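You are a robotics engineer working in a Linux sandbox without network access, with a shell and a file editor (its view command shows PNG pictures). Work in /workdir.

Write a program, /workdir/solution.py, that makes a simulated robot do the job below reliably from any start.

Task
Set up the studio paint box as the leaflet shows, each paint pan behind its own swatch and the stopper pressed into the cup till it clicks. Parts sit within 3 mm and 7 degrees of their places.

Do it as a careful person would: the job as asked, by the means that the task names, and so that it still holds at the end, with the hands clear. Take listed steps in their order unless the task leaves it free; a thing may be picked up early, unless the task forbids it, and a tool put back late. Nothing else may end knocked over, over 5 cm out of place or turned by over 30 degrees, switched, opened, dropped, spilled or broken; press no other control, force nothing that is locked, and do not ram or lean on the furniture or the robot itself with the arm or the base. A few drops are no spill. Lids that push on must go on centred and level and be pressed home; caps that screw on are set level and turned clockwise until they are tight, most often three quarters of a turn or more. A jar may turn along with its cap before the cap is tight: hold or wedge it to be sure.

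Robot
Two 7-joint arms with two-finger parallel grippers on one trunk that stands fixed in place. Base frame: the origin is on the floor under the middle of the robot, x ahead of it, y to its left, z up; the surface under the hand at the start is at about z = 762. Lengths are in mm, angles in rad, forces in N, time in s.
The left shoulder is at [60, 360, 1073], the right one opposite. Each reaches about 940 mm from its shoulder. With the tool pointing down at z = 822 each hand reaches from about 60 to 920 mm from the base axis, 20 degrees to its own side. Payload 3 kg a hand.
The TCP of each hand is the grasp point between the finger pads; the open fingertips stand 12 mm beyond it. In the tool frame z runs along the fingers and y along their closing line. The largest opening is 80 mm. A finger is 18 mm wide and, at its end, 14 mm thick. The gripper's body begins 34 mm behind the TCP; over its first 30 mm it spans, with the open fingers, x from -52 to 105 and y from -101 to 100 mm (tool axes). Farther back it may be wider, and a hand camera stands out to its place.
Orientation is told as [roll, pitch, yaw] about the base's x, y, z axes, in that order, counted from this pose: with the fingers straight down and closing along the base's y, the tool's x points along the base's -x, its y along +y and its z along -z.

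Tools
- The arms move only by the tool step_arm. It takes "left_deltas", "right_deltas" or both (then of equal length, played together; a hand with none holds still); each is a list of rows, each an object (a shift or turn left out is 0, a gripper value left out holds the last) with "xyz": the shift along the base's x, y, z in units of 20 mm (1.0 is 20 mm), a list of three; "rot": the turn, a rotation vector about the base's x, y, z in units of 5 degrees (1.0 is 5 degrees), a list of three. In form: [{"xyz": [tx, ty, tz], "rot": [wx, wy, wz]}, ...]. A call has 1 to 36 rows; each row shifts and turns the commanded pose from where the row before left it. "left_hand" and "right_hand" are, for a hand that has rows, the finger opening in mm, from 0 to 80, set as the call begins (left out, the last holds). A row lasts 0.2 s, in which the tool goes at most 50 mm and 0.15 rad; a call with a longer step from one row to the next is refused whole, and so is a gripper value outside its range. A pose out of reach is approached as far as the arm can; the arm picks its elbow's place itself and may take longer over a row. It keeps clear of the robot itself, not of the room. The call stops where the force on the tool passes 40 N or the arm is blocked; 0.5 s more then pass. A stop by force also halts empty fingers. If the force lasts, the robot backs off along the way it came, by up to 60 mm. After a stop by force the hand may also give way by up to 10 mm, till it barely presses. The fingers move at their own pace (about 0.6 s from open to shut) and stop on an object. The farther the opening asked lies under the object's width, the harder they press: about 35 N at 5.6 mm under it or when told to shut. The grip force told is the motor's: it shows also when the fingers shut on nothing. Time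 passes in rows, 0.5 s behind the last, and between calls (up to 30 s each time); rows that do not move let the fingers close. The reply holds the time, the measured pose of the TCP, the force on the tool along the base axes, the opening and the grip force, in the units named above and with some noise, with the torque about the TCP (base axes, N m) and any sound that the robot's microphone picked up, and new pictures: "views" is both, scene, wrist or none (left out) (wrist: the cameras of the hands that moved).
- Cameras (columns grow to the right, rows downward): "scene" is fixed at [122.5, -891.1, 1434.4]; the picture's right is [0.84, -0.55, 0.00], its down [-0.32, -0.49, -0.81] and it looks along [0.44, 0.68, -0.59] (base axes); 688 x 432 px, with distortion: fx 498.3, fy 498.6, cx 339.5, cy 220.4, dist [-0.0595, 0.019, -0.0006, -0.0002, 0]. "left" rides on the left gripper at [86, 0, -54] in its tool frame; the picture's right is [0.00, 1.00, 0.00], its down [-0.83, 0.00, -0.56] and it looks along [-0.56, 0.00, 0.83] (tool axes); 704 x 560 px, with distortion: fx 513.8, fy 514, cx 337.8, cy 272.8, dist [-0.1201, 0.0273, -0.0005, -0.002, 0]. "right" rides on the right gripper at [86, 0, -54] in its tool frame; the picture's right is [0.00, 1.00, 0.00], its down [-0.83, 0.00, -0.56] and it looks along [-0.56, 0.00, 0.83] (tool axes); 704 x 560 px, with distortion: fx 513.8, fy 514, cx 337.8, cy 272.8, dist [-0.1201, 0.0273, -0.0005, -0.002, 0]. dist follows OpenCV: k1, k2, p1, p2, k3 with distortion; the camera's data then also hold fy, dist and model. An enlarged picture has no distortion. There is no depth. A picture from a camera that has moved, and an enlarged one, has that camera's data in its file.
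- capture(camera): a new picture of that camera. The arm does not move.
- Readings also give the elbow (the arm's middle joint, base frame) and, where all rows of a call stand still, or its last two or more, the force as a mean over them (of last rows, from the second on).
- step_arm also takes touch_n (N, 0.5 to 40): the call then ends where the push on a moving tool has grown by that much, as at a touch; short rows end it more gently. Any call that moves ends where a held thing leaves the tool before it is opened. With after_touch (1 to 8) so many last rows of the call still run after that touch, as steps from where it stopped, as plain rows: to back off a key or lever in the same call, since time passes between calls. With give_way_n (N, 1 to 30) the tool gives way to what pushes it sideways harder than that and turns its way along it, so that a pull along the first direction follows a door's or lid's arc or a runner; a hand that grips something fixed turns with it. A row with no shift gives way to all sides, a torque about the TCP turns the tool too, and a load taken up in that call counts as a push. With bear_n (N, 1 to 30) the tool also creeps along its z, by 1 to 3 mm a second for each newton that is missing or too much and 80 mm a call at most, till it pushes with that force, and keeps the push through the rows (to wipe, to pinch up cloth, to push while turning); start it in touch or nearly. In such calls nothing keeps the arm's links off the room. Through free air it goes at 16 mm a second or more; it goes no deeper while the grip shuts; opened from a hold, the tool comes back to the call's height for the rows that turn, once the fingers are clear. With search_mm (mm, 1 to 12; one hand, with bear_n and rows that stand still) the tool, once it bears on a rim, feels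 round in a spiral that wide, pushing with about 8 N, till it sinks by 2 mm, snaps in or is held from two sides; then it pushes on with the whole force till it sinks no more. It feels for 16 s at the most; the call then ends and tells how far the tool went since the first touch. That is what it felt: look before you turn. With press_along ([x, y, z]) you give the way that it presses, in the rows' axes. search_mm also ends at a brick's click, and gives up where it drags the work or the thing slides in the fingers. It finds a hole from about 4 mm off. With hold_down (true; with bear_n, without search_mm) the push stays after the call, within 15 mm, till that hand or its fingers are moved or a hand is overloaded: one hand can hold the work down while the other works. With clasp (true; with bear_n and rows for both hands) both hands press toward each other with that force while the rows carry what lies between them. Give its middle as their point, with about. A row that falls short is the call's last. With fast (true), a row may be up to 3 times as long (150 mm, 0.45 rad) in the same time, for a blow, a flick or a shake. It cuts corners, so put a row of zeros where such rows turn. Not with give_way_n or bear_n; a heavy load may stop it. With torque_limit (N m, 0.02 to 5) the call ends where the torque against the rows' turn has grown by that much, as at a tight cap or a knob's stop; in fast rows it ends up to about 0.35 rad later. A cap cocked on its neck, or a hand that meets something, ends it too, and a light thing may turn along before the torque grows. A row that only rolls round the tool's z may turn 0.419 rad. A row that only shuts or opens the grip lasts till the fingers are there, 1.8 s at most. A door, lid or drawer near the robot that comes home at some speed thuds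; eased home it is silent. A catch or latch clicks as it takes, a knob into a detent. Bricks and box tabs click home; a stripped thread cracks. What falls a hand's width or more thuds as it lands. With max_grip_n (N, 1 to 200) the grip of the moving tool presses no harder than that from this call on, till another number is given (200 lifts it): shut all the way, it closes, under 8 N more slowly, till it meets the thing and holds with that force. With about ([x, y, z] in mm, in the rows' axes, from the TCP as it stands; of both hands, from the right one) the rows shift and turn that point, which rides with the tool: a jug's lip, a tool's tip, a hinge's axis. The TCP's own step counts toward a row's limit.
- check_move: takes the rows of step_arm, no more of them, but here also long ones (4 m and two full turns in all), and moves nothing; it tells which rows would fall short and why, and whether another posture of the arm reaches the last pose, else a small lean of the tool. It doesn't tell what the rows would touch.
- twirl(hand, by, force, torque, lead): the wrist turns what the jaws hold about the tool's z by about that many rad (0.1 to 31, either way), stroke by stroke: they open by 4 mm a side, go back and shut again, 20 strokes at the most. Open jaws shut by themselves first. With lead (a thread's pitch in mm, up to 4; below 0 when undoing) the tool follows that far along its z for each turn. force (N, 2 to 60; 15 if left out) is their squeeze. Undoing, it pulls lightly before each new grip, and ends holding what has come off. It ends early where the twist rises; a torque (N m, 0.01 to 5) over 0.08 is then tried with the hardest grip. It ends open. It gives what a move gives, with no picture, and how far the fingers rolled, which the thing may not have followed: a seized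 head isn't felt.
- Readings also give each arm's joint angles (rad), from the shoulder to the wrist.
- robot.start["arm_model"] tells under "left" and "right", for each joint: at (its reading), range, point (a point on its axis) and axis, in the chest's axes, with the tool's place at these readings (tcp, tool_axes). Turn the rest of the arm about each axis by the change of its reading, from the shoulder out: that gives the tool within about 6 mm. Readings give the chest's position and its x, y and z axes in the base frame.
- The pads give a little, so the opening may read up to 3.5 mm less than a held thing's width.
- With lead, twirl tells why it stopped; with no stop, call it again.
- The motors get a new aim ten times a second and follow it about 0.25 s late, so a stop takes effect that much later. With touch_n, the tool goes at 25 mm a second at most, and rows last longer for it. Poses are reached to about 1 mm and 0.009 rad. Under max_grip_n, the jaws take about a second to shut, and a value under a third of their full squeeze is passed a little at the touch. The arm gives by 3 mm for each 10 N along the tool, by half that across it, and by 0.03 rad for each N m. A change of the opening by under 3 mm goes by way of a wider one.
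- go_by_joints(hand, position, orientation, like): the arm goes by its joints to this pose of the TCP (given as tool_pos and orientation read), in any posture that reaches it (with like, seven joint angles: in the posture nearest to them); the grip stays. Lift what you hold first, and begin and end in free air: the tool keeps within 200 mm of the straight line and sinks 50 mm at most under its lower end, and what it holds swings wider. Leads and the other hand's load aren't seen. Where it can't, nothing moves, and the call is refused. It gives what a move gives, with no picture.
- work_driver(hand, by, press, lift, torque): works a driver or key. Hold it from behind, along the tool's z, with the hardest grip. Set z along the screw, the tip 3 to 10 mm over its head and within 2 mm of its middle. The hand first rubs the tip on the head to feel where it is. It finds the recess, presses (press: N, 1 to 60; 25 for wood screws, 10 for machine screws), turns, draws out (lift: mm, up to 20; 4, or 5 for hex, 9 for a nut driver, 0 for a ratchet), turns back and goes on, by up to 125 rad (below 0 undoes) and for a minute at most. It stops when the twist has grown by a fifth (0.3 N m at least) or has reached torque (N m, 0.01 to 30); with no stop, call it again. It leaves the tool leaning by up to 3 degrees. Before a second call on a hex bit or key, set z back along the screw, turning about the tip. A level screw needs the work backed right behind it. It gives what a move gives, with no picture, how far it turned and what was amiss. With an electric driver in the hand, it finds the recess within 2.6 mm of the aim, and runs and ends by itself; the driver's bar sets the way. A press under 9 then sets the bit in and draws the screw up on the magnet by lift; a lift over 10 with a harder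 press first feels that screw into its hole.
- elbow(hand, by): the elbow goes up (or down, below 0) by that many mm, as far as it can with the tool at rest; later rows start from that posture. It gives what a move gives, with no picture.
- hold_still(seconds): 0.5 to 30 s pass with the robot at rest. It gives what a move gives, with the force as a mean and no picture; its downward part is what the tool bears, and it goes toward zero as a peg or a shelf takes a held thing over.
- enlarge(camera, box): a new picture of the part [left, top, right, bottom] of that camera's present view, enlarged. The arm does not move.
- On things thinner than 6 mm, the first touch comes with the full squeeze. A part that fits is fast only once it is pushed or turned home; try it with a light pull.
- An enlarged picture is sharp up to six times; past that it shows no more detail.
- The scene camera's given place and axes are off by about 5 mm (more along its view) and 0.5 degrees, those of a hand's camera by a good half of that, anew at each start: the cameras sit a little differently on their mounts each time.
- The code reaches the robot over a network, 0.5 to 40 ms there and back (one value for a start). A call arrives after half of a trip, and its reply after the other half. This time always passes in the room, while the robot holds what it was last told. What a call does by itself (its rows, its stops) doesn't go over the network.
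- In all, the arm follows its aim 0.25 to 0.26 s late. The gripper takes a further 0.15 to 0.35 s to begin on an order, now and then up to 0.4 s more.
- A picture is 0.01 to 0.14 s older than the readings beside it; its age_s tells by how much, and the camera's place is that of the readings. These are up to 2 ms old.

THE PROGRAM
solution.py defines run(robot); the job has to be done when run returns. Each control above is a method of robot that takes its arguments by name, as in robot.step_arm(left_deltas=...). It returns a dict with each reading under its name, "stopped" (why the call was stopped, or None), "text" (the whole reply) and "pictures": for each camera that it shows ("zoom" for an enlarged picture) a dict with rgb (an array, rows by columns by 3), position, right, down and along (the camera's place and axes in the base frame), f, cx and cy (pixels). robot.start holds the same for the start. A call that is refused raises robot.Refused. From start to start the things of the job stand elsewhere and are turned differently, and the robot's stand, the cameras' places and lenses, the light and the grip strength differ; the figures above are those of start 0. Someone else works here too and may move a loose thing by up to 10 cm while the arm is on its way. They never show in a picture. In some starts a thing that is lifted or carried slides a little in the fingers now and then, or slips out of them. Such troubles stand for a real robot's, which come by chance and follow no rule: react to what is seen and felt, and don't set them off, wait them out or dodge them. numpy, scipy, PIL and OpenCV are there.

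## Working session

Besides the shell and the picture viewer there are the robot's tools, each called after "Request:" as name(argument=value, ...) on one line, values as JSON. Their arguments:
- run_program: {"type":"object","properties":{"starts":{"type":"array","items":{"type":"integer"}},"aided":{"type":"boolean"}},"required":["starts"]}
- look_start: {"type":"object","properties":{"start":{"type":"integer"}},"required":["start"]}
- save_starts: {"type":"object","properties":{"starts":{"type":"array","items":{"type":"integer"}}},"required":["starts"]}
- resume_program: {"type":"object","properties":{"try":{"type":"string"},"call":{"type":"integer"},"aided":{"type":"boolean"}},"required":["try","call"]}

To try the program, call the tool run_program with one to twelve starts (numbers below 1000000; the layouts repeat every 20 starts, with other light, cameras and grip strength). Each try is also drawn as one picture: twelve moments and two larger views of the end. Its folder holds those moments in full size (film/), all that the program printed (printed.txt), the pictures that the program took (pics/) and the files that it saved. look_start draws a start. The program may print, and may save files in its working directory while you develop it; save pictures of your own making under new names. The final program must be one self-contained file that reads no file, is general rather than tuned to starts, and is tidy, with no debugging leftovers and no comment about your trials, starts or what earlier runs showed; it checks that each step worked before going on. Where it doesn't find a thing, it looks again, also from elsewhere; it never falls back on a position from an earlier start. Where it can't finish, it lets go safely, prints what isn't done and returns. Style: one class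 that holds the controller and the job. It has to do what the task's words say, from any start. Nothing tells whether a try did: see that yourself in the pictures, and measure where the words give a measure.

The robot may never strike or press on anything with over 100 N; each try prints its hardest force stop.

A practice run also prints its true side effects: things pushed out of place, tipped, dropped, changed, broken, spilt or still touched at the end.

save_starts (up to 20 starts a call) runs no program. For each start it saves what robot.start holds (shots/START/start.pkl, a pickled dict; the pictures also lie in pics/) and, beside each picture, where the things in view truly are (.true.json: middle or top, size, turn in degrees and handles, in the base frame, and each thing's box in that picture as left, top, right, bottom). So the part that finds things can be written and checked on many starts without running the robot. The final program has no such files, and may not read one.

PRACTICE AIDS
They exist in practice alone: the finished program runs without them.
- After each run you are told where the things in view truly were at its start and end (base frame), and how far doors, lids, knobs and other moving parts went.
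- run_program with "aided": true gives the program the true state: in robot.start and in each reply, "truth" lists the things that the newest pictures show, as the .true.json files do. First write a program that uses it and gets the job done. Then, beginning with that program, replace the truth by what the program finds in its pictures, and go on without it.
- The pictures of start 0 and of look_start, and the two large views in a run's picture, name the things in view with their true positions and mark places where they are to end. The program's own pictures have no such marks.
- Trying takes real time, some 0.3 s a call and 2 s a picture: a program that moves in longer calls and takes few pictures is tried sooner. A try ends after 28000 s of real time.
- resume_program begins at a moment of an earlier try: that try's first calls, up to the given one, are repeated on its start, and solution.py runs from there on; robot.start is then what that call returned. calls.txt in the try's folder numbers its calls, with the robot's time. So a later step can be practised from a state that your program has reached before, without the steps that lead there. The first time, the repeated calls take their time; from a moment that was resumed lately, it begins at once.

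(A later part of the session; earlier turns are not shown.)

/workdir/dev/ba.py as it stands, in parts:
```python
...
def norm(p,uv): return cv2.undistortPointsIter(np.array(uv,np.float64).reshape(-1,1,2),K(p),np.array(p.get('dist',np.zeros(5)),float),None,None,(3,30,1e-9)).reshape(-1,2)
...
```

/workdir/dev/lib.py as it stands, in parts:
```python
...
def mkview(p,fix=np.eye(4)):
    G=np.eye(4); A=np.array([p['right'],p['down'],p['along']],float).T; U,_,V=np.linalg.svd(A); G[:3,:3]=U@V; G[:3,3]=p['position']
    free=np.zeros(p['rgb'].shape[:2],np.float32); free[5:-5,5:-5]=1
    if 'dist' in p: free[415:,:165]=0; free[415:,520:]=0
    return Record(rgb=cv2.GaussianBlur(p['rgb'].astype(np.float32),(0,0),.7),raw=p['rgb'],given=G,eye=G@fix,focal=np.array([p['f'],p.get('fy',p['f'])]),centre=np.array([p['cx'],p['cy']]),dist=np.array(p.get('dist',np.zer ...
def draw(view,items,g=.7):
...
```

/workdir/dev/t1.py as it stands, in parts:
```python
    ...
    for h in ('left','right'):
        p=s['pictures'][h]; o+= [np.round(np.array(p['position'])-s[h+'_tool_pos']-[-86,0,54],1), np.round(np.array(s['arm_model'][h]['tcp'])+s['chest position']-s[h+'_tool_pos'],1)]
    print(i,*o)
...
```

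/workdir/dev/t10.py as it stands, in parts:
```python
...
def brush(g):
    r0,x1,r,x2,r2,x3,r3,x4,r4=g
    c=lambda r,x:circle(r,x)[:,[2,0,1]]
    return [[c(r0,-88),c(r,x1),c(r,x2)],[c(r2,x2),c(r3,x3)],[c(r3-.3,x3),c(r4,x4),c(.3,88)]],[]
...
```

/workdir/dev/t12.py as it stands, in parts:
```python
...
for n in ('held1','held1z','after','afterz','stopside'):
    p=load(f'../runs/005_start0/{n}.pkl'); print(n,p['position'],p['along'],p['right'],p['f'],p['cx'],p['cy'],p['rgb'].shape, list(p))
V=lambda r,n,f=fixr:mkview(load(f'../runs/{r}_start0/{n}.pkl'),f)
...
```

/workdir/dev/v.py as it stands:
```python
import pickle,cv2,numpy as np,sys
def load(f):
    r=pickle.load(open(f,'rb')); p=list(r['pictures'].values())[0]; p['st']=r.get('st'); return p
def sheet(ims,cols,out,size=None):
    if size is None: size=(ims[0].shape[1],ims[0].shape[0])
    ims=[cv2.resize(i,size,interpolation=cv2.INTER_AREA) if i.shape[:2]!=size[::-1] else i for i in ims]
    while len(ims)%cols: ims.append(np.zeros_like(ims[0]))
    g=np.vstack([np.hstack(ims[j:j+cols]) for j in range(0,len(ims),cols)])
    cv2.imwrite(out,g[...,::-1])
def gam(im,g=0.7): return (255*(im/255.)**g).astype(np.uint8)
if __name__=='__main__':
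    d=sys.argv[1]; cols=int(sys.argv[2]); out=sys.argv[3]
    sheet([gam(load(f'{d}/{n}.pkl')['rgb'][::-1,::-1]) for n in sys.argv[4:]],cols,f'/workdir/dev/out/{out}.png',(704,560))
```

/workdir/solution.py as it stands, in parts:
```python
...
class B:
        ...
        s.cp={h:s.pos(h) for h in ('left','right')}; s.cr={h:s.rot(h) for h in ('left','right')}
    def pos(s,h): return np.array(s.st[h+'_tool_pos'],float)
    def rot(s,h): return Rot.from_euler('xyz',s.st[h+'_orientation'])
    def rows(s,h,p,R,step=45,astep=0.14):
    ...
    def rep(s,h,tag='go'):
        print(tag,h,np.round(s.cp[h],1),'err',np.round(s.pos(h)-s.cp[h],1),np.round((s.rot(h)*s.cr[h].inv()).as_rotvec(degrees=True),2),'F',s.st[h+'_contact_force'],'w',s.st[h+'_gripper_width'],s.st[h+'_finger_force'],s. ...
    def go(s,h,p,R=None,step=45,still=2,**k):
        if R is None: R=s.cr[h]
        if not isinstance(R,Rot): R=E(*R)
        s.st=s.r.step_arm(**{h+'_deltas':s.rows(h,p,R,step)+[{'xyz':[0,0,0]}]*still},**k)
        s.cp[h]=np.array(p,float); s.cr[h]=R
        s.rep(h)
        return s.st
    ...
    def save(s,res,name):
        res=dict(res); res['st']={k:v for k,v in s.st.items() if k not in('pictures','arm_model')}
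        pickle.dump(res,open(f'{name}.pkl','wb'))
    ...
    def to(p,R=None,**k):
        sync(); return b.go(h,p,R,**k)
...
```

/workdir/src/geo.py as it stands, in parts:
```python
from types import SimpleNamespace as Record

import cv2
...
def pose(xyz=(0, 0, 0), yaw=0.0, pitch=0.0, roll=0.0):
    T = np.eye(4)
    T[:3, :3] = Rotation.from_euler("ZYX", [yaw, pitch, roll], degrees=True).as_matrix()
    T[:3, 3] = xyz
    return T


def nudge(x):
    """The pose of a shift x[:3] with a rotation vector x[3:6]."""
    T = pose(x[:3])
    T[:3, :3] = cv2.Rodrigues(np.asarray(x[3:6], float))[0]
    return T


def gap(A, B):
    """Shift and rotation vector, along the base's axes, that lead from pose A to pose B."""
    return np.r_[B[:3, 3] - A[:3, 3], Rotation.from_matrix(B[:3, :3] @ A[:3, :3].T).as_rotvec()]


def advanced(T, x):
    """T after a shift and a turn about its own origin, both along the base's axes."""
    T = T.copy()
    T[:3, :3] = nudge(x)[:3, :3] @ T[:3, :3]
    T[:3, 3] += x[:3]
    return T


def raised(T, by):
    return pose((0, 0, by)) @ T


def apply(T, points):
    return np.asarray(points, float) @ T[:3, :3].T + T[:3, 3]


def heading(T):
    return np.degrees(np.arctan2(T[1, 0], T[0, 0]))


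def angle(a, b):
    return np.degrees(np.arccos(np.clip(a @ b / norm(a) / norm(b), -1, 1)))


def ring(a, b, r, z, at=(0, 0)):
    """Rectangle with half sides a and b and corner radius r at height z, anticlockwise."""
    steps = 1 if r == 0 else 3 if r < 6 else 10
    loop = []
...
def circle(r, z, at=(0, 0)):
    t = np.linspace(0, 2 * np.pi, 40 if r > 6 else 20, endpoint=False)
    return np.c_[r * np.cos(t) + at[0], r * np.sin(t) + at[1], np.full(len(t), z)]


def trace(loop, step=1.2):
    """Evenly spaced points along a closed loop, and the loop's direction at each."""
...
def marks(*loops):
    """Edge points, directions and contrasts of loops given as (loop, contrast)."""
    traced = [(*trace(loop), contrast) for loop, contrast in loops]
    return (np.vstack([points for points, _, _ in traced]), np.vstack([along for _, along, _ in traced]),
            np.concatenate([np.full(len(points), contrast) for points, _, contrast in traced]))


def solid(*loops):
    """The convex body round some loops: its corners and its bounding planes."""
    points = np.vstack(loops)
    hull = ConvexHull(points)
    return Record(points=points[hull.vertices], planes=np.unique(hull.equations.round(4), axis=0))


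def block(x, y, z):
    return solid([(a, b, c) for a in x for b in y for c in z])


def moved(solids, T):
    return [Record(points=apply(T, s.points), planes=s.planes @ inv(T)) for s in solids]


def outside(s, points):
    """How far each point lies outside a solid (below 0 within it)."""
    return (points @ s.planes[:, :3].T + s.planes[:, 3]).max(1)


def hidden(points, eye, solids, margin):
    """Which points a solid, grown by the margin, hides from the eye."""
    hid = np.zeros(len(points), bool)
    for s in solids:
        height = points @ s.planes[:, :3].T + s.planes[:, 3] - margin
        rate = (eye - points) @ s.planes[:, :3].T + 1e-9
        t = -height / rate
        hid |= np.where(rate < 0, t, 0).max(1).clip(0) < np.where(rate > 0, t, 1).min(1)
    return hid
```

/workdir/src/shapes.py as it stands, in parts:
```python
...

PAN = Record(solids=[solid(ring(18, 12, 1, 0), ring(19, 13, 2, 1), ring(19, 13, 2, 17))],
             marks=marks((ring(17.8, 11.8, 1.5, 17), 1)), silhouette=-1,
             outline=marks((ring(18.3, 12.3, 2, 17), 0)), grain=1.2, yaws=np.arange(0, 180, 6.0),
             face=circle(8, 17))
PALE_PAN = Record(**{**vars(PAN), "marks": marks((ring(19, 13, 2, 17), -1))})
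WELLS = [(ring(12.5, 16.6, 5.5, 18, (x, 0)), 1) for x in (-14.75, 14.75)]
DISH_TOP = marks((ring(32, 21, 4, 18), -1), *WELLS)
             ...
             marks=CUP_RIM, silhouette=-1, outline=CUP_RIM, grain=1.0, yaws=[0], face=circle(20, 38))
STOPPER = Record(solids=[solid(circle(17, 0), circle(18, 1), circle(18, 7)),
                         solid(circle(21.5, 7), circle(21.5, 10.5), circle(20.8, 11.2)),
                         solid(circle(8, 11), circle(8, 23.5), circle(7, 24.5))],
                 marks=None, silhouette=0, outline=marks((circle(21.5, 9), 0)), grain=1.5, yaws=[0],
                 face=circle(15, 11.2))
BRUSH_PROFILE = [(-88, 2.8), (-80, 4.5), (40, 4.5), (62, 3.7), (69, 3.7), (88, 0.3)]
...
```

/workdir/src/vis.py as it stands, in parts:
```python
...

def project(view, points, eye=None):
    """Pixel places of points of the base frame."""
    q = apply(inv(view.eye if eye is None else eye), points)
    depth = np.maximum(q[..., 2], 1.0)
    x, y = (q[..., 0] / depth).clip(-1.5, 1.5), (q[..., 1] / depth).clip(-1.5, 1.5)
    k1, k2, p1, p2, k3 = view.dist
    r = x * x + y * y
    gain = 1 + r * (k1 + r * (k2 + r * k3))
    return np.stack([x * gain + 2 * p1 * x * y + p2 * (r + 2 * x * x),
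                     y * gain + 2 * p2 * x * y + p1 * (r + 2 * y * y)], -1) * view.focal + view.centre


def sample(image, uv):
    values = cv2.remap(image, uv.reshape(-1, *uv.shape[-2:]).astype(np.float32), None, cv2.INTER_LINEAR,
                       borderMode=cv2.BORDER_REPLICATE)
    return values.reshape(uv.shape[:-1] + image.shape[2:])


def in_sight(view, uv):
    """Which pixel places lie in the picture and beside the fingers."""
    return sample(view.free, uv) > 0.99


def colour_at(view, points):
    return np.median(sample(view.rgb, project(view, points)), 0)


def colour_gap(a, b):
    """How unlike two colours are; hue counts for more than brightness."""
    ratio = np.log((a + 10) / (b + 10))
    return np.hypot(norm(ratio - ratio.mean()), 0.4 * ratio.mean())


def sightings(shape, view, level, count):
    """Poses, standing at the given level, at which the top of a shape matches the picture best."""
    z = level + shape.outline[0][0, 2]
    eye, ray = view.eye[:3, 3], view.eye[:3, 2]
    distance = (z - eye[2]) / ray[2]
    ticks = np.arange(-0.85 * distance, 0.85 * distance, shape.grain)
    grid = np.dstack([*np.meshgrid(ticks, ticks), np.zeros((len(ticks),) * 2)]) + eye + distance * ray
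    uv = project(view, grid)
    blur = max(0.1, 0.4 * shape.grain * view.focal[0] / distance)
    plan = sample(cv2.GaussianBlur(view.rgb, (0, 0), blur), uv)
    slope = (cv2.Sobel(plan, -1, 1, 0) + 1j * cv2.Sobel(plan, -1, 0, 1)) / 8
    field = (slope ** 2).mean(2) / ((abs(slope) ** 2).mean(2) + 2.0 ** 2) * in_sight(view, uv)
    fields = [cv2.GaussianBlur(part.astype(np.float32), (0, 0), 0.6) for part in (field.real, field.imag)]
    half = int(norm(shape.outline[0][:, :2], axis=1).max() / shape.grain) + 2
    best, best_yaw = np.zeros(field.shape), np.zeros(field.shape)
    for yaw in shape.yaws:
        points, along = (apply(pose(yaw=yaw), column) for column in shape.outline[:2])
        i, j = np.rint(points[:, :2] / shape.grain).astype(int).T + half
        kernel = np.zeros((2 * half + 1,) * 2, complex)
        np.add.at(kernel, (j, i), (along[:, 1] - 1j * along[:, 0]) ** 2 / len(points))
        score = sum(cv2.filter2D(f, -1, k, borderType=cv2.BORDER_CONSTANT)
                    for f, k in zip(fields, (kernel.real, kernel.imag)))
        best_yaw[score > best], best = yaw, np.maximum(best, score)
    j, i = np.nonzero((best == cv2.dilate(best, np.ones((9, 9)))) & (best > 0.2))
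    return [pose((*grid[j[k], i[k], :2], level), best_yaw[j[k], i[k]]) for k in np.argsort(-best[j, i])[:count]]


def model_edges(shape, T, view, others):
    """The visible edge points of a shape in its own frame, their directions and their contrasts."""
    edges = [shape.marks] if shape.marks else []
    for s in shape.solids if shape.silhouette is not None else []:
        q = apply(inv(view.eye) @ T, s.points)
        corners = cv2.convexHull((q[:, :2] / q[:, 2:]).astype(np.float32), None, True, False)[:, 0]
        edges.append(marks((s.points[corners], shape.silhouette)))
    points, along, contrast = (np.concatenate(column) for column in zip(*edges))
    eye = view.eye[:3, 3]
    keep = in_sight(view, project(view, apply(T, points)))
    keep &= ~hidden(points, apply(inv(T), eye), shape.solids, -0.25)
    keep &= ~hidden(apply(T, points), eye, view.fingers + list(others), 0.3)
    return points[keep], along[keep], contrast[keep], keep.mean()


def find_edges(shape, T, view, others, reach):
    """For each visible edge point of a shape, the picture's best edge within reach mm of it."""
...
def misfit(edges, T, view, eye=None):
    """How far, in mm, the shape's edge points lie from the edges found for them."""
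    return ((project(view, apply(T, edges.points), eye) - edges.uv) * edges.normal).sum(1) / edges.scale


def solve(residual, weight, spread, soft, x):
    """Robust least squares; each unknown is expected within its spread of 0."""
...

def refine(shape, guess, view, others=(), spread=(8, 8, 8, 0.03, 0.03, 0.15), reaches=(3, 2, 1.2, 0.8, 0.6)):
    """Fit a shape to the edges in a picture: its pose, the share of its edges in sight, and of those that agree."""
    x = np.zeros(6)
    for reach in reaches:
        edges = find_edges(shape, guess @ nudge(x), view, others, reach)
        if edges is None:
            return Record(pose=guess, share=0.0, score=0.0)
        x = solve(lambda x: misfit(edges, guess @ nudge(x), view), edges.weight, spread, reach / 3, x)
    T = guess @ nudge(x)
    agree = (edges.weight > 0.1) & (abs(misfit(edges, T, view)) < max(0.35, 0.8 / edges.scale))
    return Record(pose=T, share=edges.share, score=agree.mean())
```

View /workdir/dev/out/a.png

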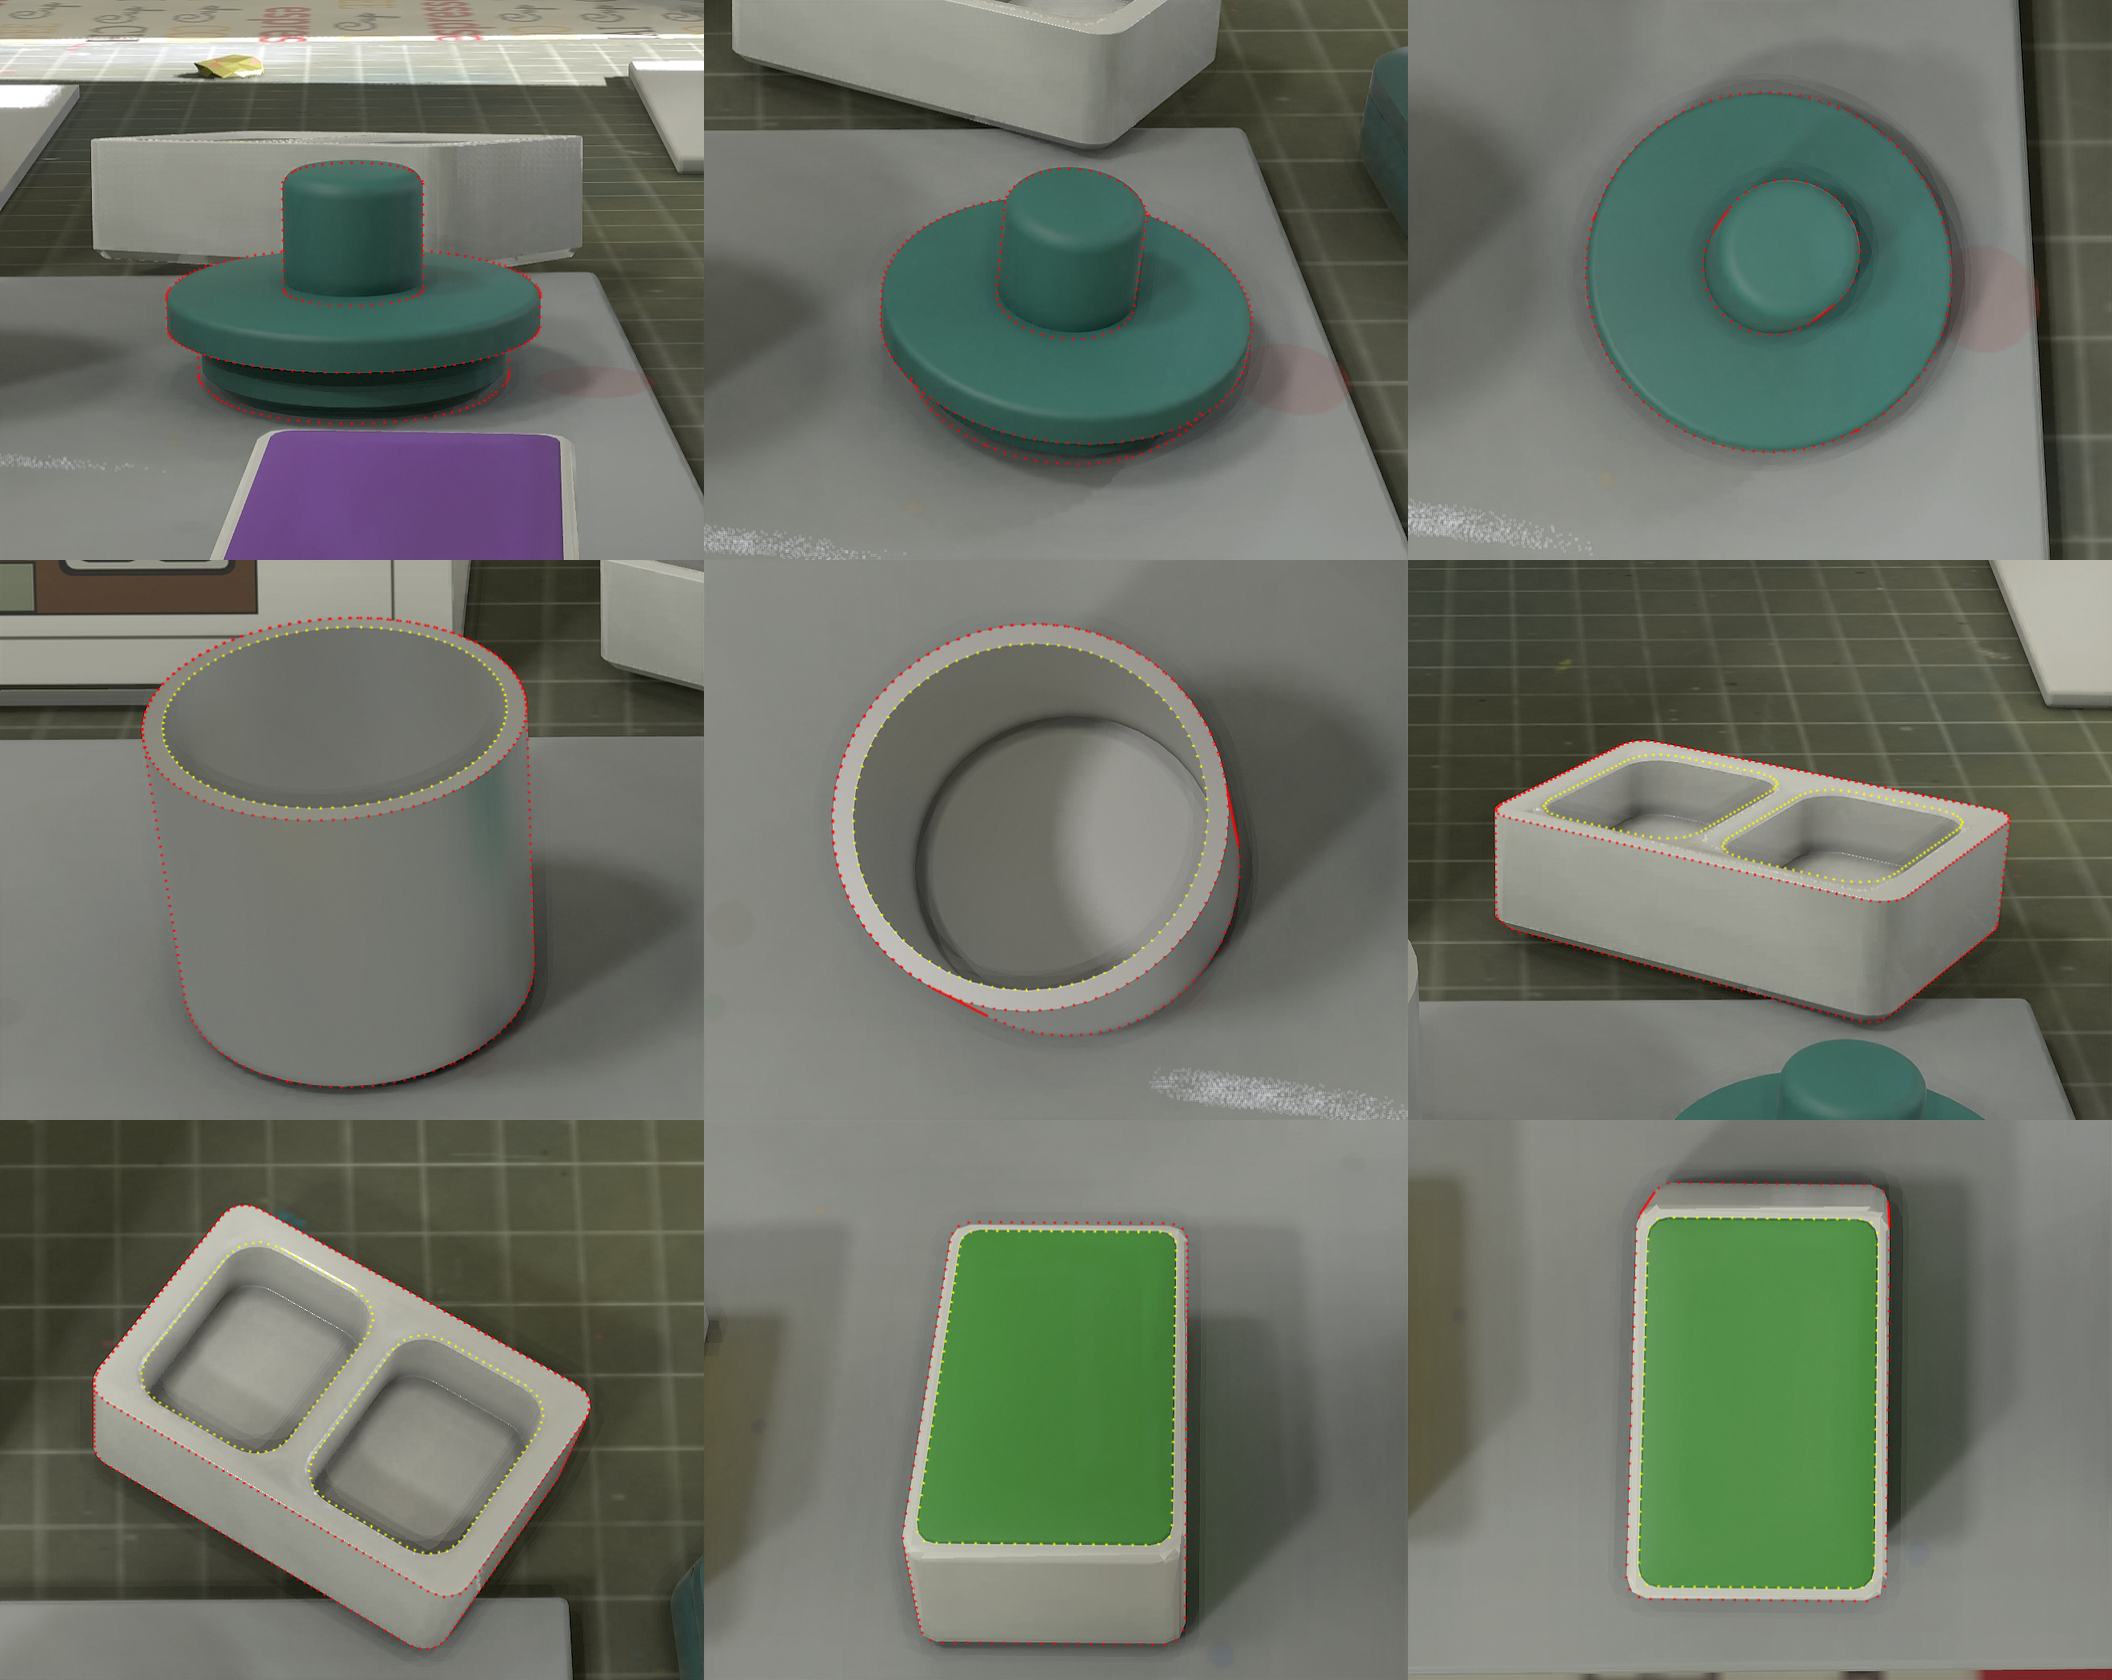

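View /workdir/dev/out/b.png

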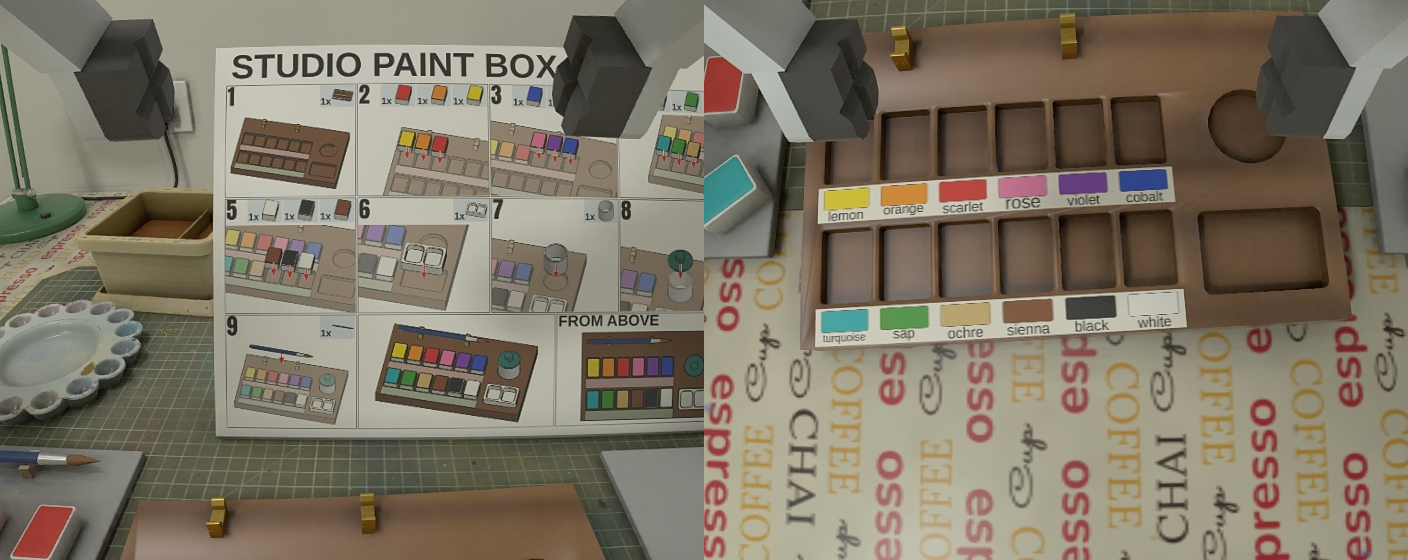

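```bash
cd /workdir/src; python3 - <<'E'
s=open('shapes.py').read()
s=s.replace("solid(ring(18, 12, 1, 0), ring(19, 13, 2, 1), ring(19, 13, 2, 17))","solid(ring(18, 12, 1, 0), ring(19, 13, 2, 1), ring(19, 13, 2, 16.2), ring(18, 12, 1.5, 17))")
s=s.replace('marks((ring(19, 13, 2, 17), -1))','marks((ring(18.9, 12.9, 2, 16.3), -1))')
s=s.replace("ring(12.5, 16.6, 5.5, 18, (x, 0))","ring(12.4, 16.4, 5.5, 17.8, (x, 0))")
s=s.replace("solid(circle(17, 0), circle(18, 1), circle(18, 7))","solid(circle(16, 0), circle(17.6, 2), circle(17.6, 7))")
s=s.replace("solid(circle(21.5, 7), circle(21.5, 10.5), circle(20.8, 11.2))","solid(circle(21.5, 7.4), circle(21.5, 11), circle(20.5, 12))")
s=s.replace("solid(circle(8, 11), circle(8, 23.5), circle(7, 24.5))","solid(circle(8, 12), circle(8, 23.8), circle(7, 24.8))")
s=s.replace("circle(15, 11.2)","circle(15, 12)")
open('shapes.py','w').write(s)
E
cd ../dev; cat > t13.py <<'E'
from lib import *
V=lambda r,n,f=fixr:mkview(load(f'../runs/{r}_start0/{n}.pkl'),f)
for r,n in (('005','stopside'),('003','stopz0'),('003','stopz1')):
    v=V(r,n); f=refine(STOPPER,pose((601,-550,770)),v); print(n,f.pose[:3,3],f.pose[:3,2],f.score,f.share)
for r,n in (('003','panz0'),('003','panz1'),('005','panside'),('005','pick'),('005','held0')):
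    v=V(r,n)
    for sh in (PAN,PALE_PAN):
        f=refine(sh,pose((509,-499.5,770),-1),v); print(n,f.pose[:3,3],f.pose[:3,2],f.score,f.share)
vs=[V('002','leaf'),V('005','above'),V('003','cup0'),V('002','box0'),V('002','tray1'),V('002','tray1b')]
T=pose((674,-279.5,768),-90,0,59.3)
def sh(w,h): return Record(solids=[block((-w,w),(0,h),(-5,0))],marks=marks((ring(w,h/2,0,0,(0,h/2)),-1)),silhouette=None)
x=np.zeros(8)
for reach in (6,4,2,1.2,1):
    w,h=210.5+x[6],305+x[7]; x0=x.copy()
    E=[find_edges(sh(w,h),T@nudge(x[:6]),v,[],reach) for v in vs]
    def f(x): return np.concatenate([misfit(Record(**{**vars(e),'points':e.points*[(210.5+x[6])/w,(305+x[7])/h,1]}),T@nudge(x[:6]),v) for e,v in zip(E,vs)])
    x=solve(f,np.concatenate([e.weight for e in E]),[5,5,5,.03,.03,.03,3,10],reach/3,x)
L=T@nudge(x[:6]); print(L,210.5+x[6],305+x[7],np.degrees(np.arcsin(L[2,1])),np.median(abs(f(x))))
sheet([draw(v,[(sh(210.5+x[6],305+x[7]),L)]) for v in vs[:4]],2,'out/a.png')
E
python3 t13.py
```

```text
stopside [ 601.6  -549.73  770.47] [-0.01 -0.    1.  ] 0.8018433179723502 0.7722419928825622
stopz0 [ 600.98 -549.85  770.42] [ 0.01 -0.    1.  ] 0.9154228855721394 0.7077464788732394
stopz1 [ 601.03 -550.12  770.13] [ 0. -0.  1.] 1.0 0.6428571428571429
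panz0 [ 508.42 -498.55  770.88] [-0.01  0.    1.  ] 1.0 1.0
panz0 [ 507.97 -498.55  771.51] [ 0.01 -0.    1.  ] 0.9913793103448276 1.0
panz1 [ 508.17 -498.83  771.04] [0. 0. 1.] 0.9911111111111112 1.0
panz1 [ 508.26 -498.82  771.38] [-0. -0.  1.] 0.9913793103448276 1.0
panside [ 509.61 -498.12  770.76] [-0.01 -0.02  1.  ] 0.915929203539823 1.0
panside [ 508.89 -498.49  771.26] [0. 0. 1.] 0.9532710280373832 0.9184549356223176
pick [ 507.73 -499.09  771.09] [ 0.01 -0.01  1.  ] 0.9733333333333334 1.0
pick [ 507.72 -499.3   771.45] [0. 0. 1.] 0.9741379310344828 1.0
held0 [ 507.73 -499.38  771.15] [ 0.   -0.01  1.  ] 1.0 1.0
held0 [ 507.71 -499.33  771.37] [ 0. -0.  1.] 0.9699570815450643 1.0
[[   0.      0.5    -0.86  673.07]
 [  -1.     -0.     -0.01 -279.66]
 [  -0.      0.86    0.5   770.05]
 [   0.      0.      0.      1.  ]] 209.6906375424458 298.37744638440216 59.83611016250091 0.19339615872052313
```

View /workdir/dev/out/a.png

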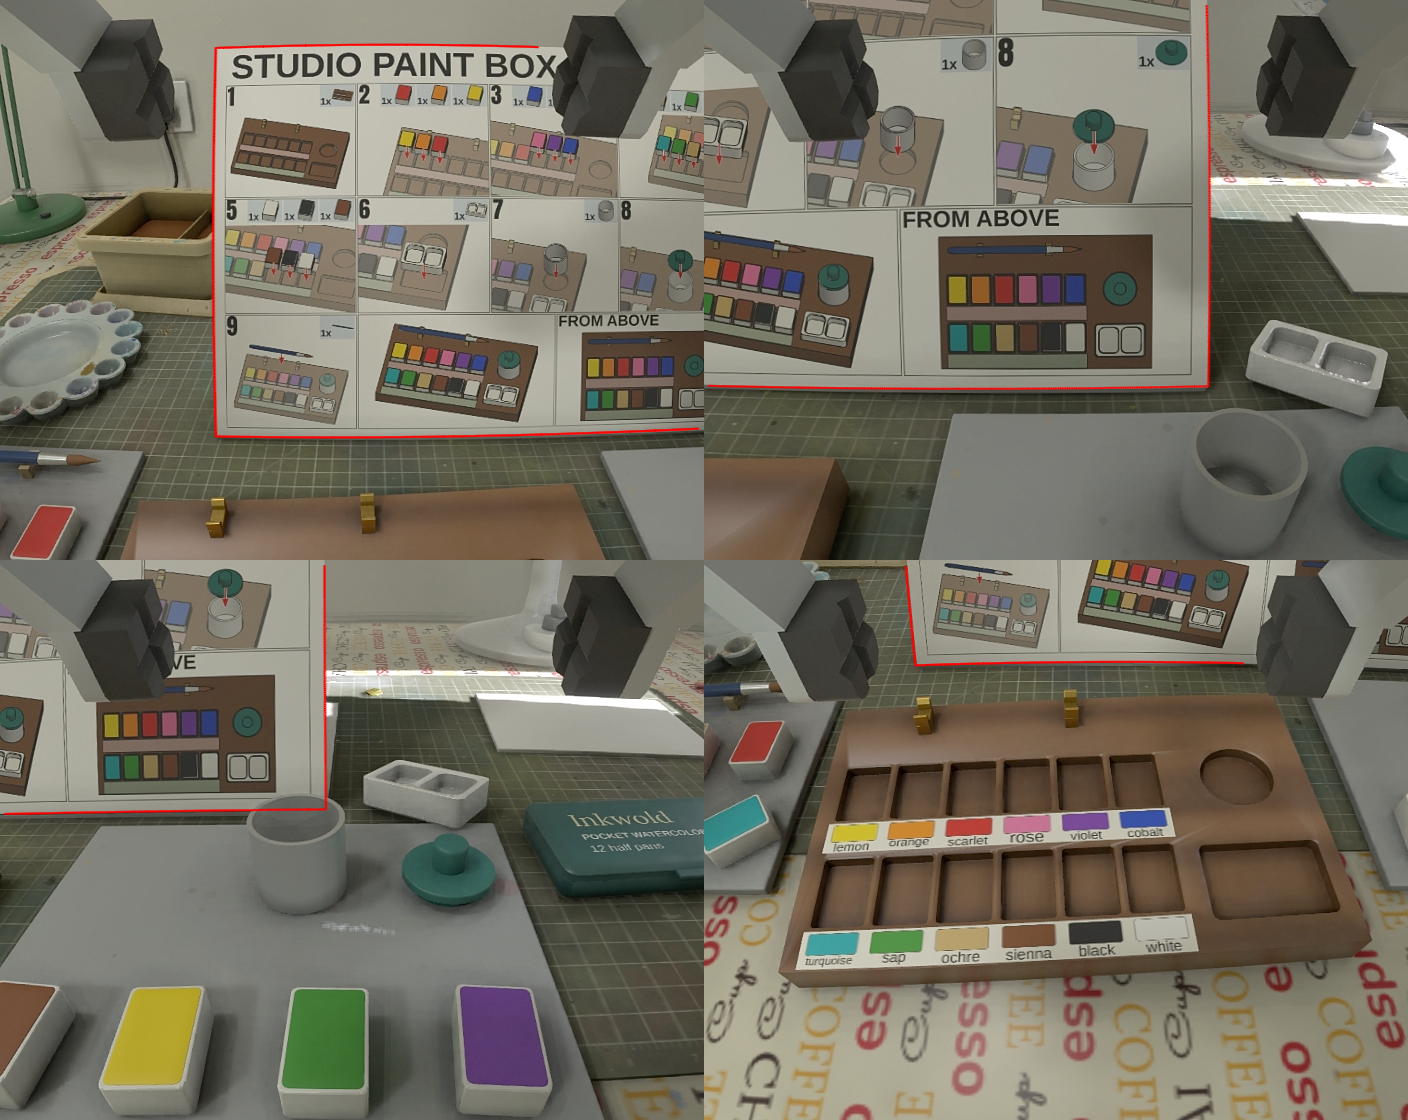

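```bash
cd /workdir/src; python3 - <<'E'
s=open('geo.py').read()
s=s.replace('''from types import SimpleNamespace as Record
''','''"""Sets up the studio paint box: twelve pans, the dish, the cup, its stopper and the brush.

Things are found by fitting their edges to the hand cameras' pictures. Each part is measured before
it is picked and again in the fingers, lowered by touch, and looked at once more after it is let go.
"""
from functools import lru_cache
from itertools import product
from types import SimpleNamespace as Record
''')
s=s.replace('''def apply(T, points):''','''def backed(tool, by):
    return tool @ pose((0, 0, -by))


def apply(T, points):''')
s=s.replace('''def angle(a, b):
    return np.degrees(np.arccos(np.clip(a @ b / norm(a) / norm(b), -1, 1)))
''','''def angle(a, b):
    return np.degrees(np.arccos(np.clip(np.dot(a, b) / norm(a) / norm(b), -1, 1)))


def distance(A, B):
    return norm(A[:3, 3] - B[:3, 3])
''')
a=s.index('def solid('); b=s.index('def block(')
s=s[:a]+'''def solid(*loops):
    """The convex body round some loops: its corners, points along its edges and its bounding planes."""
    points = np.vstack(loops)
    hull = ConvexHull(points)
    edges = {tuple(sorted(pair)) for face in hull.simplices for pair in zip(face, np.roll(face, 1))}
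    skin = np.vstack([np.linspace(points[i], points[j], min(int(norm(points[i] - points[j]) / 5) + 2, 60))
                      for i, j in edges])
    return Record(points=points[hull.vertices], skin=np.unique(skin.round(1), axis=0),
                  planes=np.unique(hull.equations.round(4), axis=0))


'''+s[b:]
a=s.index('def moved('); b=s.index('def hidden(')
s=s[:a]+'''def moved(solids, T):
    return [Record(points=apply(T, s.points), skin=apply(T, s.skin), planes=s.planes @ inv(T)) for s in solids]


def corners(solids):
    return np.vstack([s.points for s in solids])


def heights(points, s):
    """How far each point lies above each bounding plane of a solid."""
    return points @ s.planes[:, :3].T + s.planes[:, 3]


def apart(some, others, margin):
    """Whether two sets of solids keep the margin between them."""
    bounds = np.array([(s.points.min(0), s.points.max(0)) for s in others]).reshape(-1, 2, 3)
    for a in some:
        near = ((bounds[:, 0] - margin < a.points.max(0)) & (bounds[:, 1] + margin > a.points.min(0))).all(1)
        for b in (others[k] for k in np.flatnonzero(near)):
            if heights(a.points, b).min(0).max() > margin:
                continue
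            if min(heights(a.skin, b).max(1).min(), heights(b.skin, a).max(1).min()) < margin:
                return False
    return True


'''+s[b:]
s=s.replace("height = points @ s.planes[:, :3].T + s.planes[:, 3] - margin","height = heights(points, s) - margin")
open('geo.py','w').write(s)

s=open('vis.py').read()
s=s.replace('''    """Which pixel places lie in the picture and beside the fingers."""
    return sample(view.free, uv) > 0.99''','''    return ((uv > 5) & (uv < np.array(view.rgb.shape[1::-1]) - 6)).all(-1)''')
s=s.replace("    distance = (z - eye[2]) / ray[2]\n    ticks = np.arange(-0.85 * distance, 0.85 * distance, shape.grain)","    depth = (z - eye[2]) / ray[2]\n    ticks = np.arange(-0.85 * depth, 0.85 * depth, shape.grain)")
s=s.replace("+ eye + distance * ray","+ eye + depth * ray").replace("view.focal[0] / distance)","view.focal[0] / depth)")
s=s.replace("corners = cv2.convexHull","outermost = cv2.convexHull").replace("s.points[corners]","s.points[outermost]")
s=s.replace("def refine(shape, guess, view, others=(), spread=(8, 8, 8, 0.03, 0.03, 0.15), reaches=(3, 2, 1.2, 0.8, 0.6)):","def refine(shape, guess, view, others=(), reaches=(4, 2.5, 1.5, 1, 0.7, 0.6)):")
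s=s.replace("edges.weight, spread, reach / 3, x)","edges.weight, shape.spread, reach / 3, x)")
s=s.replace('''def model_edges(''','''def brightest_outline(shape, view, places, yaws):
    """Of some poses, the one at which a shape's marks have white within and dark without."""
    points, along, _ = (column[::10] for column in shape.marks)
    outward = np.cross(along, shape.solids[0].planes[heights(points, shape.solids[0]).min(0).argmax(), :3])
    white = cv2.GaussianBlur(view.rgb.min(2), (0, 0), 1.5)
    best = []
    for yaw in yaws:
        inner, outer = (project(view, places[:, None] + apply(pose(yaw=yaw), points + side * outward))
                        for side in (-3, 3))
        score = (np.tanh((sample(white, inner) - sample(white, outer)) / 25) * in_sight(view, outer)).mean(1)
        best.append((score.max(), yaw, score.argmax()))
    _, yaw, k = max(best)
    return pose(places[k], yaw)


def model_edges(''')
open('vis.py','w').write(s)
E
cat > shapes.py <<'E'


# ---------------------------------------------------------------- the hand

DOWN = np.diag([-1.0, 1.0, -1.0, 1.0])          # the tool's axes with the fingers straight down
CAMERA_TILT = 34.18
MOUNT = pose((86, 0, -54), pitch=-CAMERA_TILT) @ pose(yaw=90)
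FINGERTIP = 11.7                                # beyond the TCP
PALM = [solid(ring(20, 90, 0, -34), ring(22, 101, 0, -46), ring(28, 101, 0, -150)),
        block((20, 107), (-17, 17), (-105, -47)),
        block((-52, 0), (-18, 18), (-80, -44)),
        solid(ring(55, 55, 5, -105), ring(55, 55, 5, -260))]


@lru_cache(maxsize=None)
def fingers(opening):
    pad = ((0, FINGERTIP), (15, FINGERTIP), (17, -6), (0, -7))
    shank = ((5, -7), (17, -6), (26, -21), (26, -34), (8, -34))
    return [solid([(x, side * (opening / 2 + y), z) for x in (-9.3, 9.3) for y, z in profile])
            for side in (-1, 1) for profile in (pad, shank)]


def grips(tips, widths, shifts=(0,)):
    """Ways to hold an upright part, with the fingertips at a given height; widths are by the hand's yaw."""
    found = []
    for (yaw, width), pitch, shift in product(widths.items(), (0, -15, 15), shifts):
        height = tips + 9 * abs(np.sin(np.radians(pitch)))
        tool = pose((0, 0, height), yaw) @ pose((shift, 0, 0), pitch=pitch) @ DOWN
        found.append(Record(pose=backed(tool, FINGERTIP), width=width, cost=abs(pitch) / 4 + abs(shift) / 4))
    return found


# ---------------------------------------------------------------- the things
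# A shape has solids, and for the pictures: marks (edges on its surface), the contrast of its silhouette,
# the outline of its top with the grain and yaws at which that is searched for, a face that shows its
# colour, and the spread of its pose about a guess. A part also has turns that leave it the same and grips.

POCKET_DEPTH = 8
POCKETS = [(-116 + 31 * i, v) for v in (18, -46) for i in range(6)]
SWATCHES = [(u, v - 28.65) for u, v in POCKETS]
LABELS = marks(*[(ring(93, 9.5, 0, 0.4, (-38.5, v - 31.45)), -1) for v in (18, -46)],
               *[(ring(12.5, 5.6, 1, 0.4, at), 1) for at in SWATCHES[:-1]])
BOX_HEIGHT = 25.5
BOX = Record(solids=[block((-140, 140), (-88, 88), (-25, 0)),
                     *[block((u - 4, u + 4), (61, 79), (0, 15)) for u in (-86, 6)]],
             marks=LABELS, silhouette=None, outline=LABELS, grain=2.0, yaws=np.arange(-150, -30, 2.0),
             spread=(8, 8, 8, 0.02, 0.02, 0.1))

BOARD = apply(pose((0, 0, 8), roll=60), ring(210, 148.5, 0, 0, (0, 148.5)))
LEAFLET = Record(solids=[solid(BOARD, BOARD * (1, 1, 0))], marks=marks((BOARD, -1)), silhouette=None,
                 spread=(8, 8, 0.3, 0.001, 0.001, 0.03))

HALF_TURNS = [pose(), pose(yaw=180)]
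ALL_TURNS = [pose(yaw=yaw) for yaw in range(0, 360, 15)]

PAN = Record(solids=[solid(ring(18, 12, 1, 0), ring(19, 13, 2, 1), ring(19, 13, 2, 16.2), ring(18, 12, 1.5, 17))],
             marks=marks((ring(17.8, 11.8, 1.5, 17), 1)), silhouette=-1,
             outline=marks((ring(18.3, 12.3, 2, 17), 0)), grain=1.2, yaws=np.arange(0, 180, 6.0),
             face=circle(8, 17), spread=(8, 8, 8, 0.04, 0.04, 0.15),
             turns=HALF_TURNS, grips=grips(10, {90: 38, 0: 26}, (0, -5, 5)))
PAN_RIM = trace(ring(18.4, 12.4, 2, 16.6))[0]
WHITE_PAN = Record(**{**vars(PAN), "marks": marks((ring(18.9, 12.9, 2, 16.3), -1))})

DISH_TOP = marks((ring(32, 21, 4, 18), -1), *[(ring(12.4, 16.4, 5.5, 17.8, (x, 0)), 1) for x in (-14.75, 14.75)])
DISH = Record(solids=[solid(ring(30.5, 19.5, 2.5, 0), ring(32, 21, 4, 1.5), ring(32, 21, 4, 18))],
              marks=DISH_TOP, silhouette=-1, outline=DISH_TOP, grain=1.8, yaws=np.arange(0, 180, 5.0),
              face=ring(29.5, 19, 4, 18), spread=(8, 8, 8, 0.04, 0.04, 0.15),
              turns=HALF_TURNS, grips=grips(10, {0: 42, 90: 64}, (0, -7, 7)))

CUP_RIM = marks((circle(21, 38), -1), (circle(18.8, 38), 1))
CUP = Record(solids=[solid(circle(19.8, 0), circle(21, 1.2), circle(21, 38))],
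             marks=CUP_RIM, silhouette=-1, outline=CUP_RIM, grain=1.0, yaws=[0],
             face=circle(20, 38), spread=(8, 8, 8, 0.04, 0.04, 1e-5), turns=ALL_TURNS, grips=grips(24, {0: 42}))

STOPPER = Record(solids=[solid(circle(16, 0), circle(17.6, 2), circle(17.6, 7)),
                         solid(circle(21.5, 7.4), circle(21.5, 11), circle(20.5, 12)),
                         solid(circle(8, 12), circle(8, 23.8), circle(7, 24.8))],
                 marks=None, silhouette=0, outline=marks((circle(21.5, 9.5), 0)), grain=1.5, yaws=[0],
                 face=circle(15, 12), spread=(8, 8, 8, 0.04, 0.04, 1e-5), turns=ALL_TURNS,
                 grips=grips(13.5, {0: 16}))

BRUSH_PROFILE = [(-88, 2.8), (-80, 4.5), (40, 4.5), (62, 3.7), (69, 3.7), (88, 0.3)]
BRUSH = Record(solids=[solid(*[circle(r, x)[:, [2, 0, 1]] for x, r in BRUSH_PROFILE[a:b]])
                       for a, b in ((0, 3), (2, 4), (3, 6))],
               marks=None, silhouette=0, grain=1.8, yaws=np.arange(0, 360, 2.5),
               outline=marks((np.array([(x, -r, 0) for x, r in BRUSH_PROFILE]
                                       + [(x, r, 0) for x, r in BRUSH_PROFILE[::-1]]), 0)),
               face=np.linspace((-78, 0, 0), (36, 0, 0), 20), spread=(8, 8, 8, 1e-5, 0.03, 0.1),
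               turns=[pose(roll=roll) for roll in range(-24, 25, 4)],
               grips=[Record(pose=backed(pose((-14, 0, 0), yaw) @ DOWN, depth), width=9, cost=cost)
                      for yaw in (0, 180) for depth, cost in ((3, 0), (8, 2))])

PAINTS = ("yellow", "orange", "red", "pink", "purple", "blue", "teal", "green", "beige", "brown", "black", "white")


def parts_in_order():
    """The parts in the leaflet's order. A seat is a pose in the box's frame; a tint is a colour against white."""
    rows = [(paint + " pan", WHITE_PAN if paint == "white" else PAN, pose((u, v, -POCKET_DEPTH), 90), None)
            for paint, (u, v) in zip(PAINTS, POCKETS)]
    rows += [("dish", DISH, pose((98, -50, -POCKET_DEPTH)), (0.9, 0.9, 0.9)),
             ("cup", CUP, pose((98, 18, -POCKET_DEPTH)), (0.7, 0.7, 0.7)),
             ("stopper", STOPPER, pose((98, 18, 30.6 - POCKET_DEPTH)), (0.17, 0.38, 0.37)),
             ("brush", BRUSH, pose((-40, 70, 12.3)), (0.2, 0.28, 0.45))]
    return [Record(name=name, shape=shape, seat=seat, tint=tint, pose=None, last_seen=None, home=False)
            for name, shape, seat, tint in rows]
E
cat > job.py <<'E'


# ---------------------------------------------------------------- the job

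REACH = 706             # longest stretch from shoulder to wrist that is planned with
LOOK_BACK = 50          # how far the hand stands back from a grip to look at the part
CARRY = 28              # height of a carried part over the box
HOVER = 14              # height of a part over its seat while it is measured in the fingers
LOOKOUTS = [(-270, 20), (300, 20), (0, -130), (-260, -120), (290, -120), (-270, 150), (330, 150),
            (0, 40), (-420, 20), (450, 20)]     # places round the box at which parts are looked for
SPOTS = list(product(range(-200, 201, 50), (-140, -190)))       # places in front of the box to set a part down


class Mishap(Exception):
    """A step did not go as planned."""


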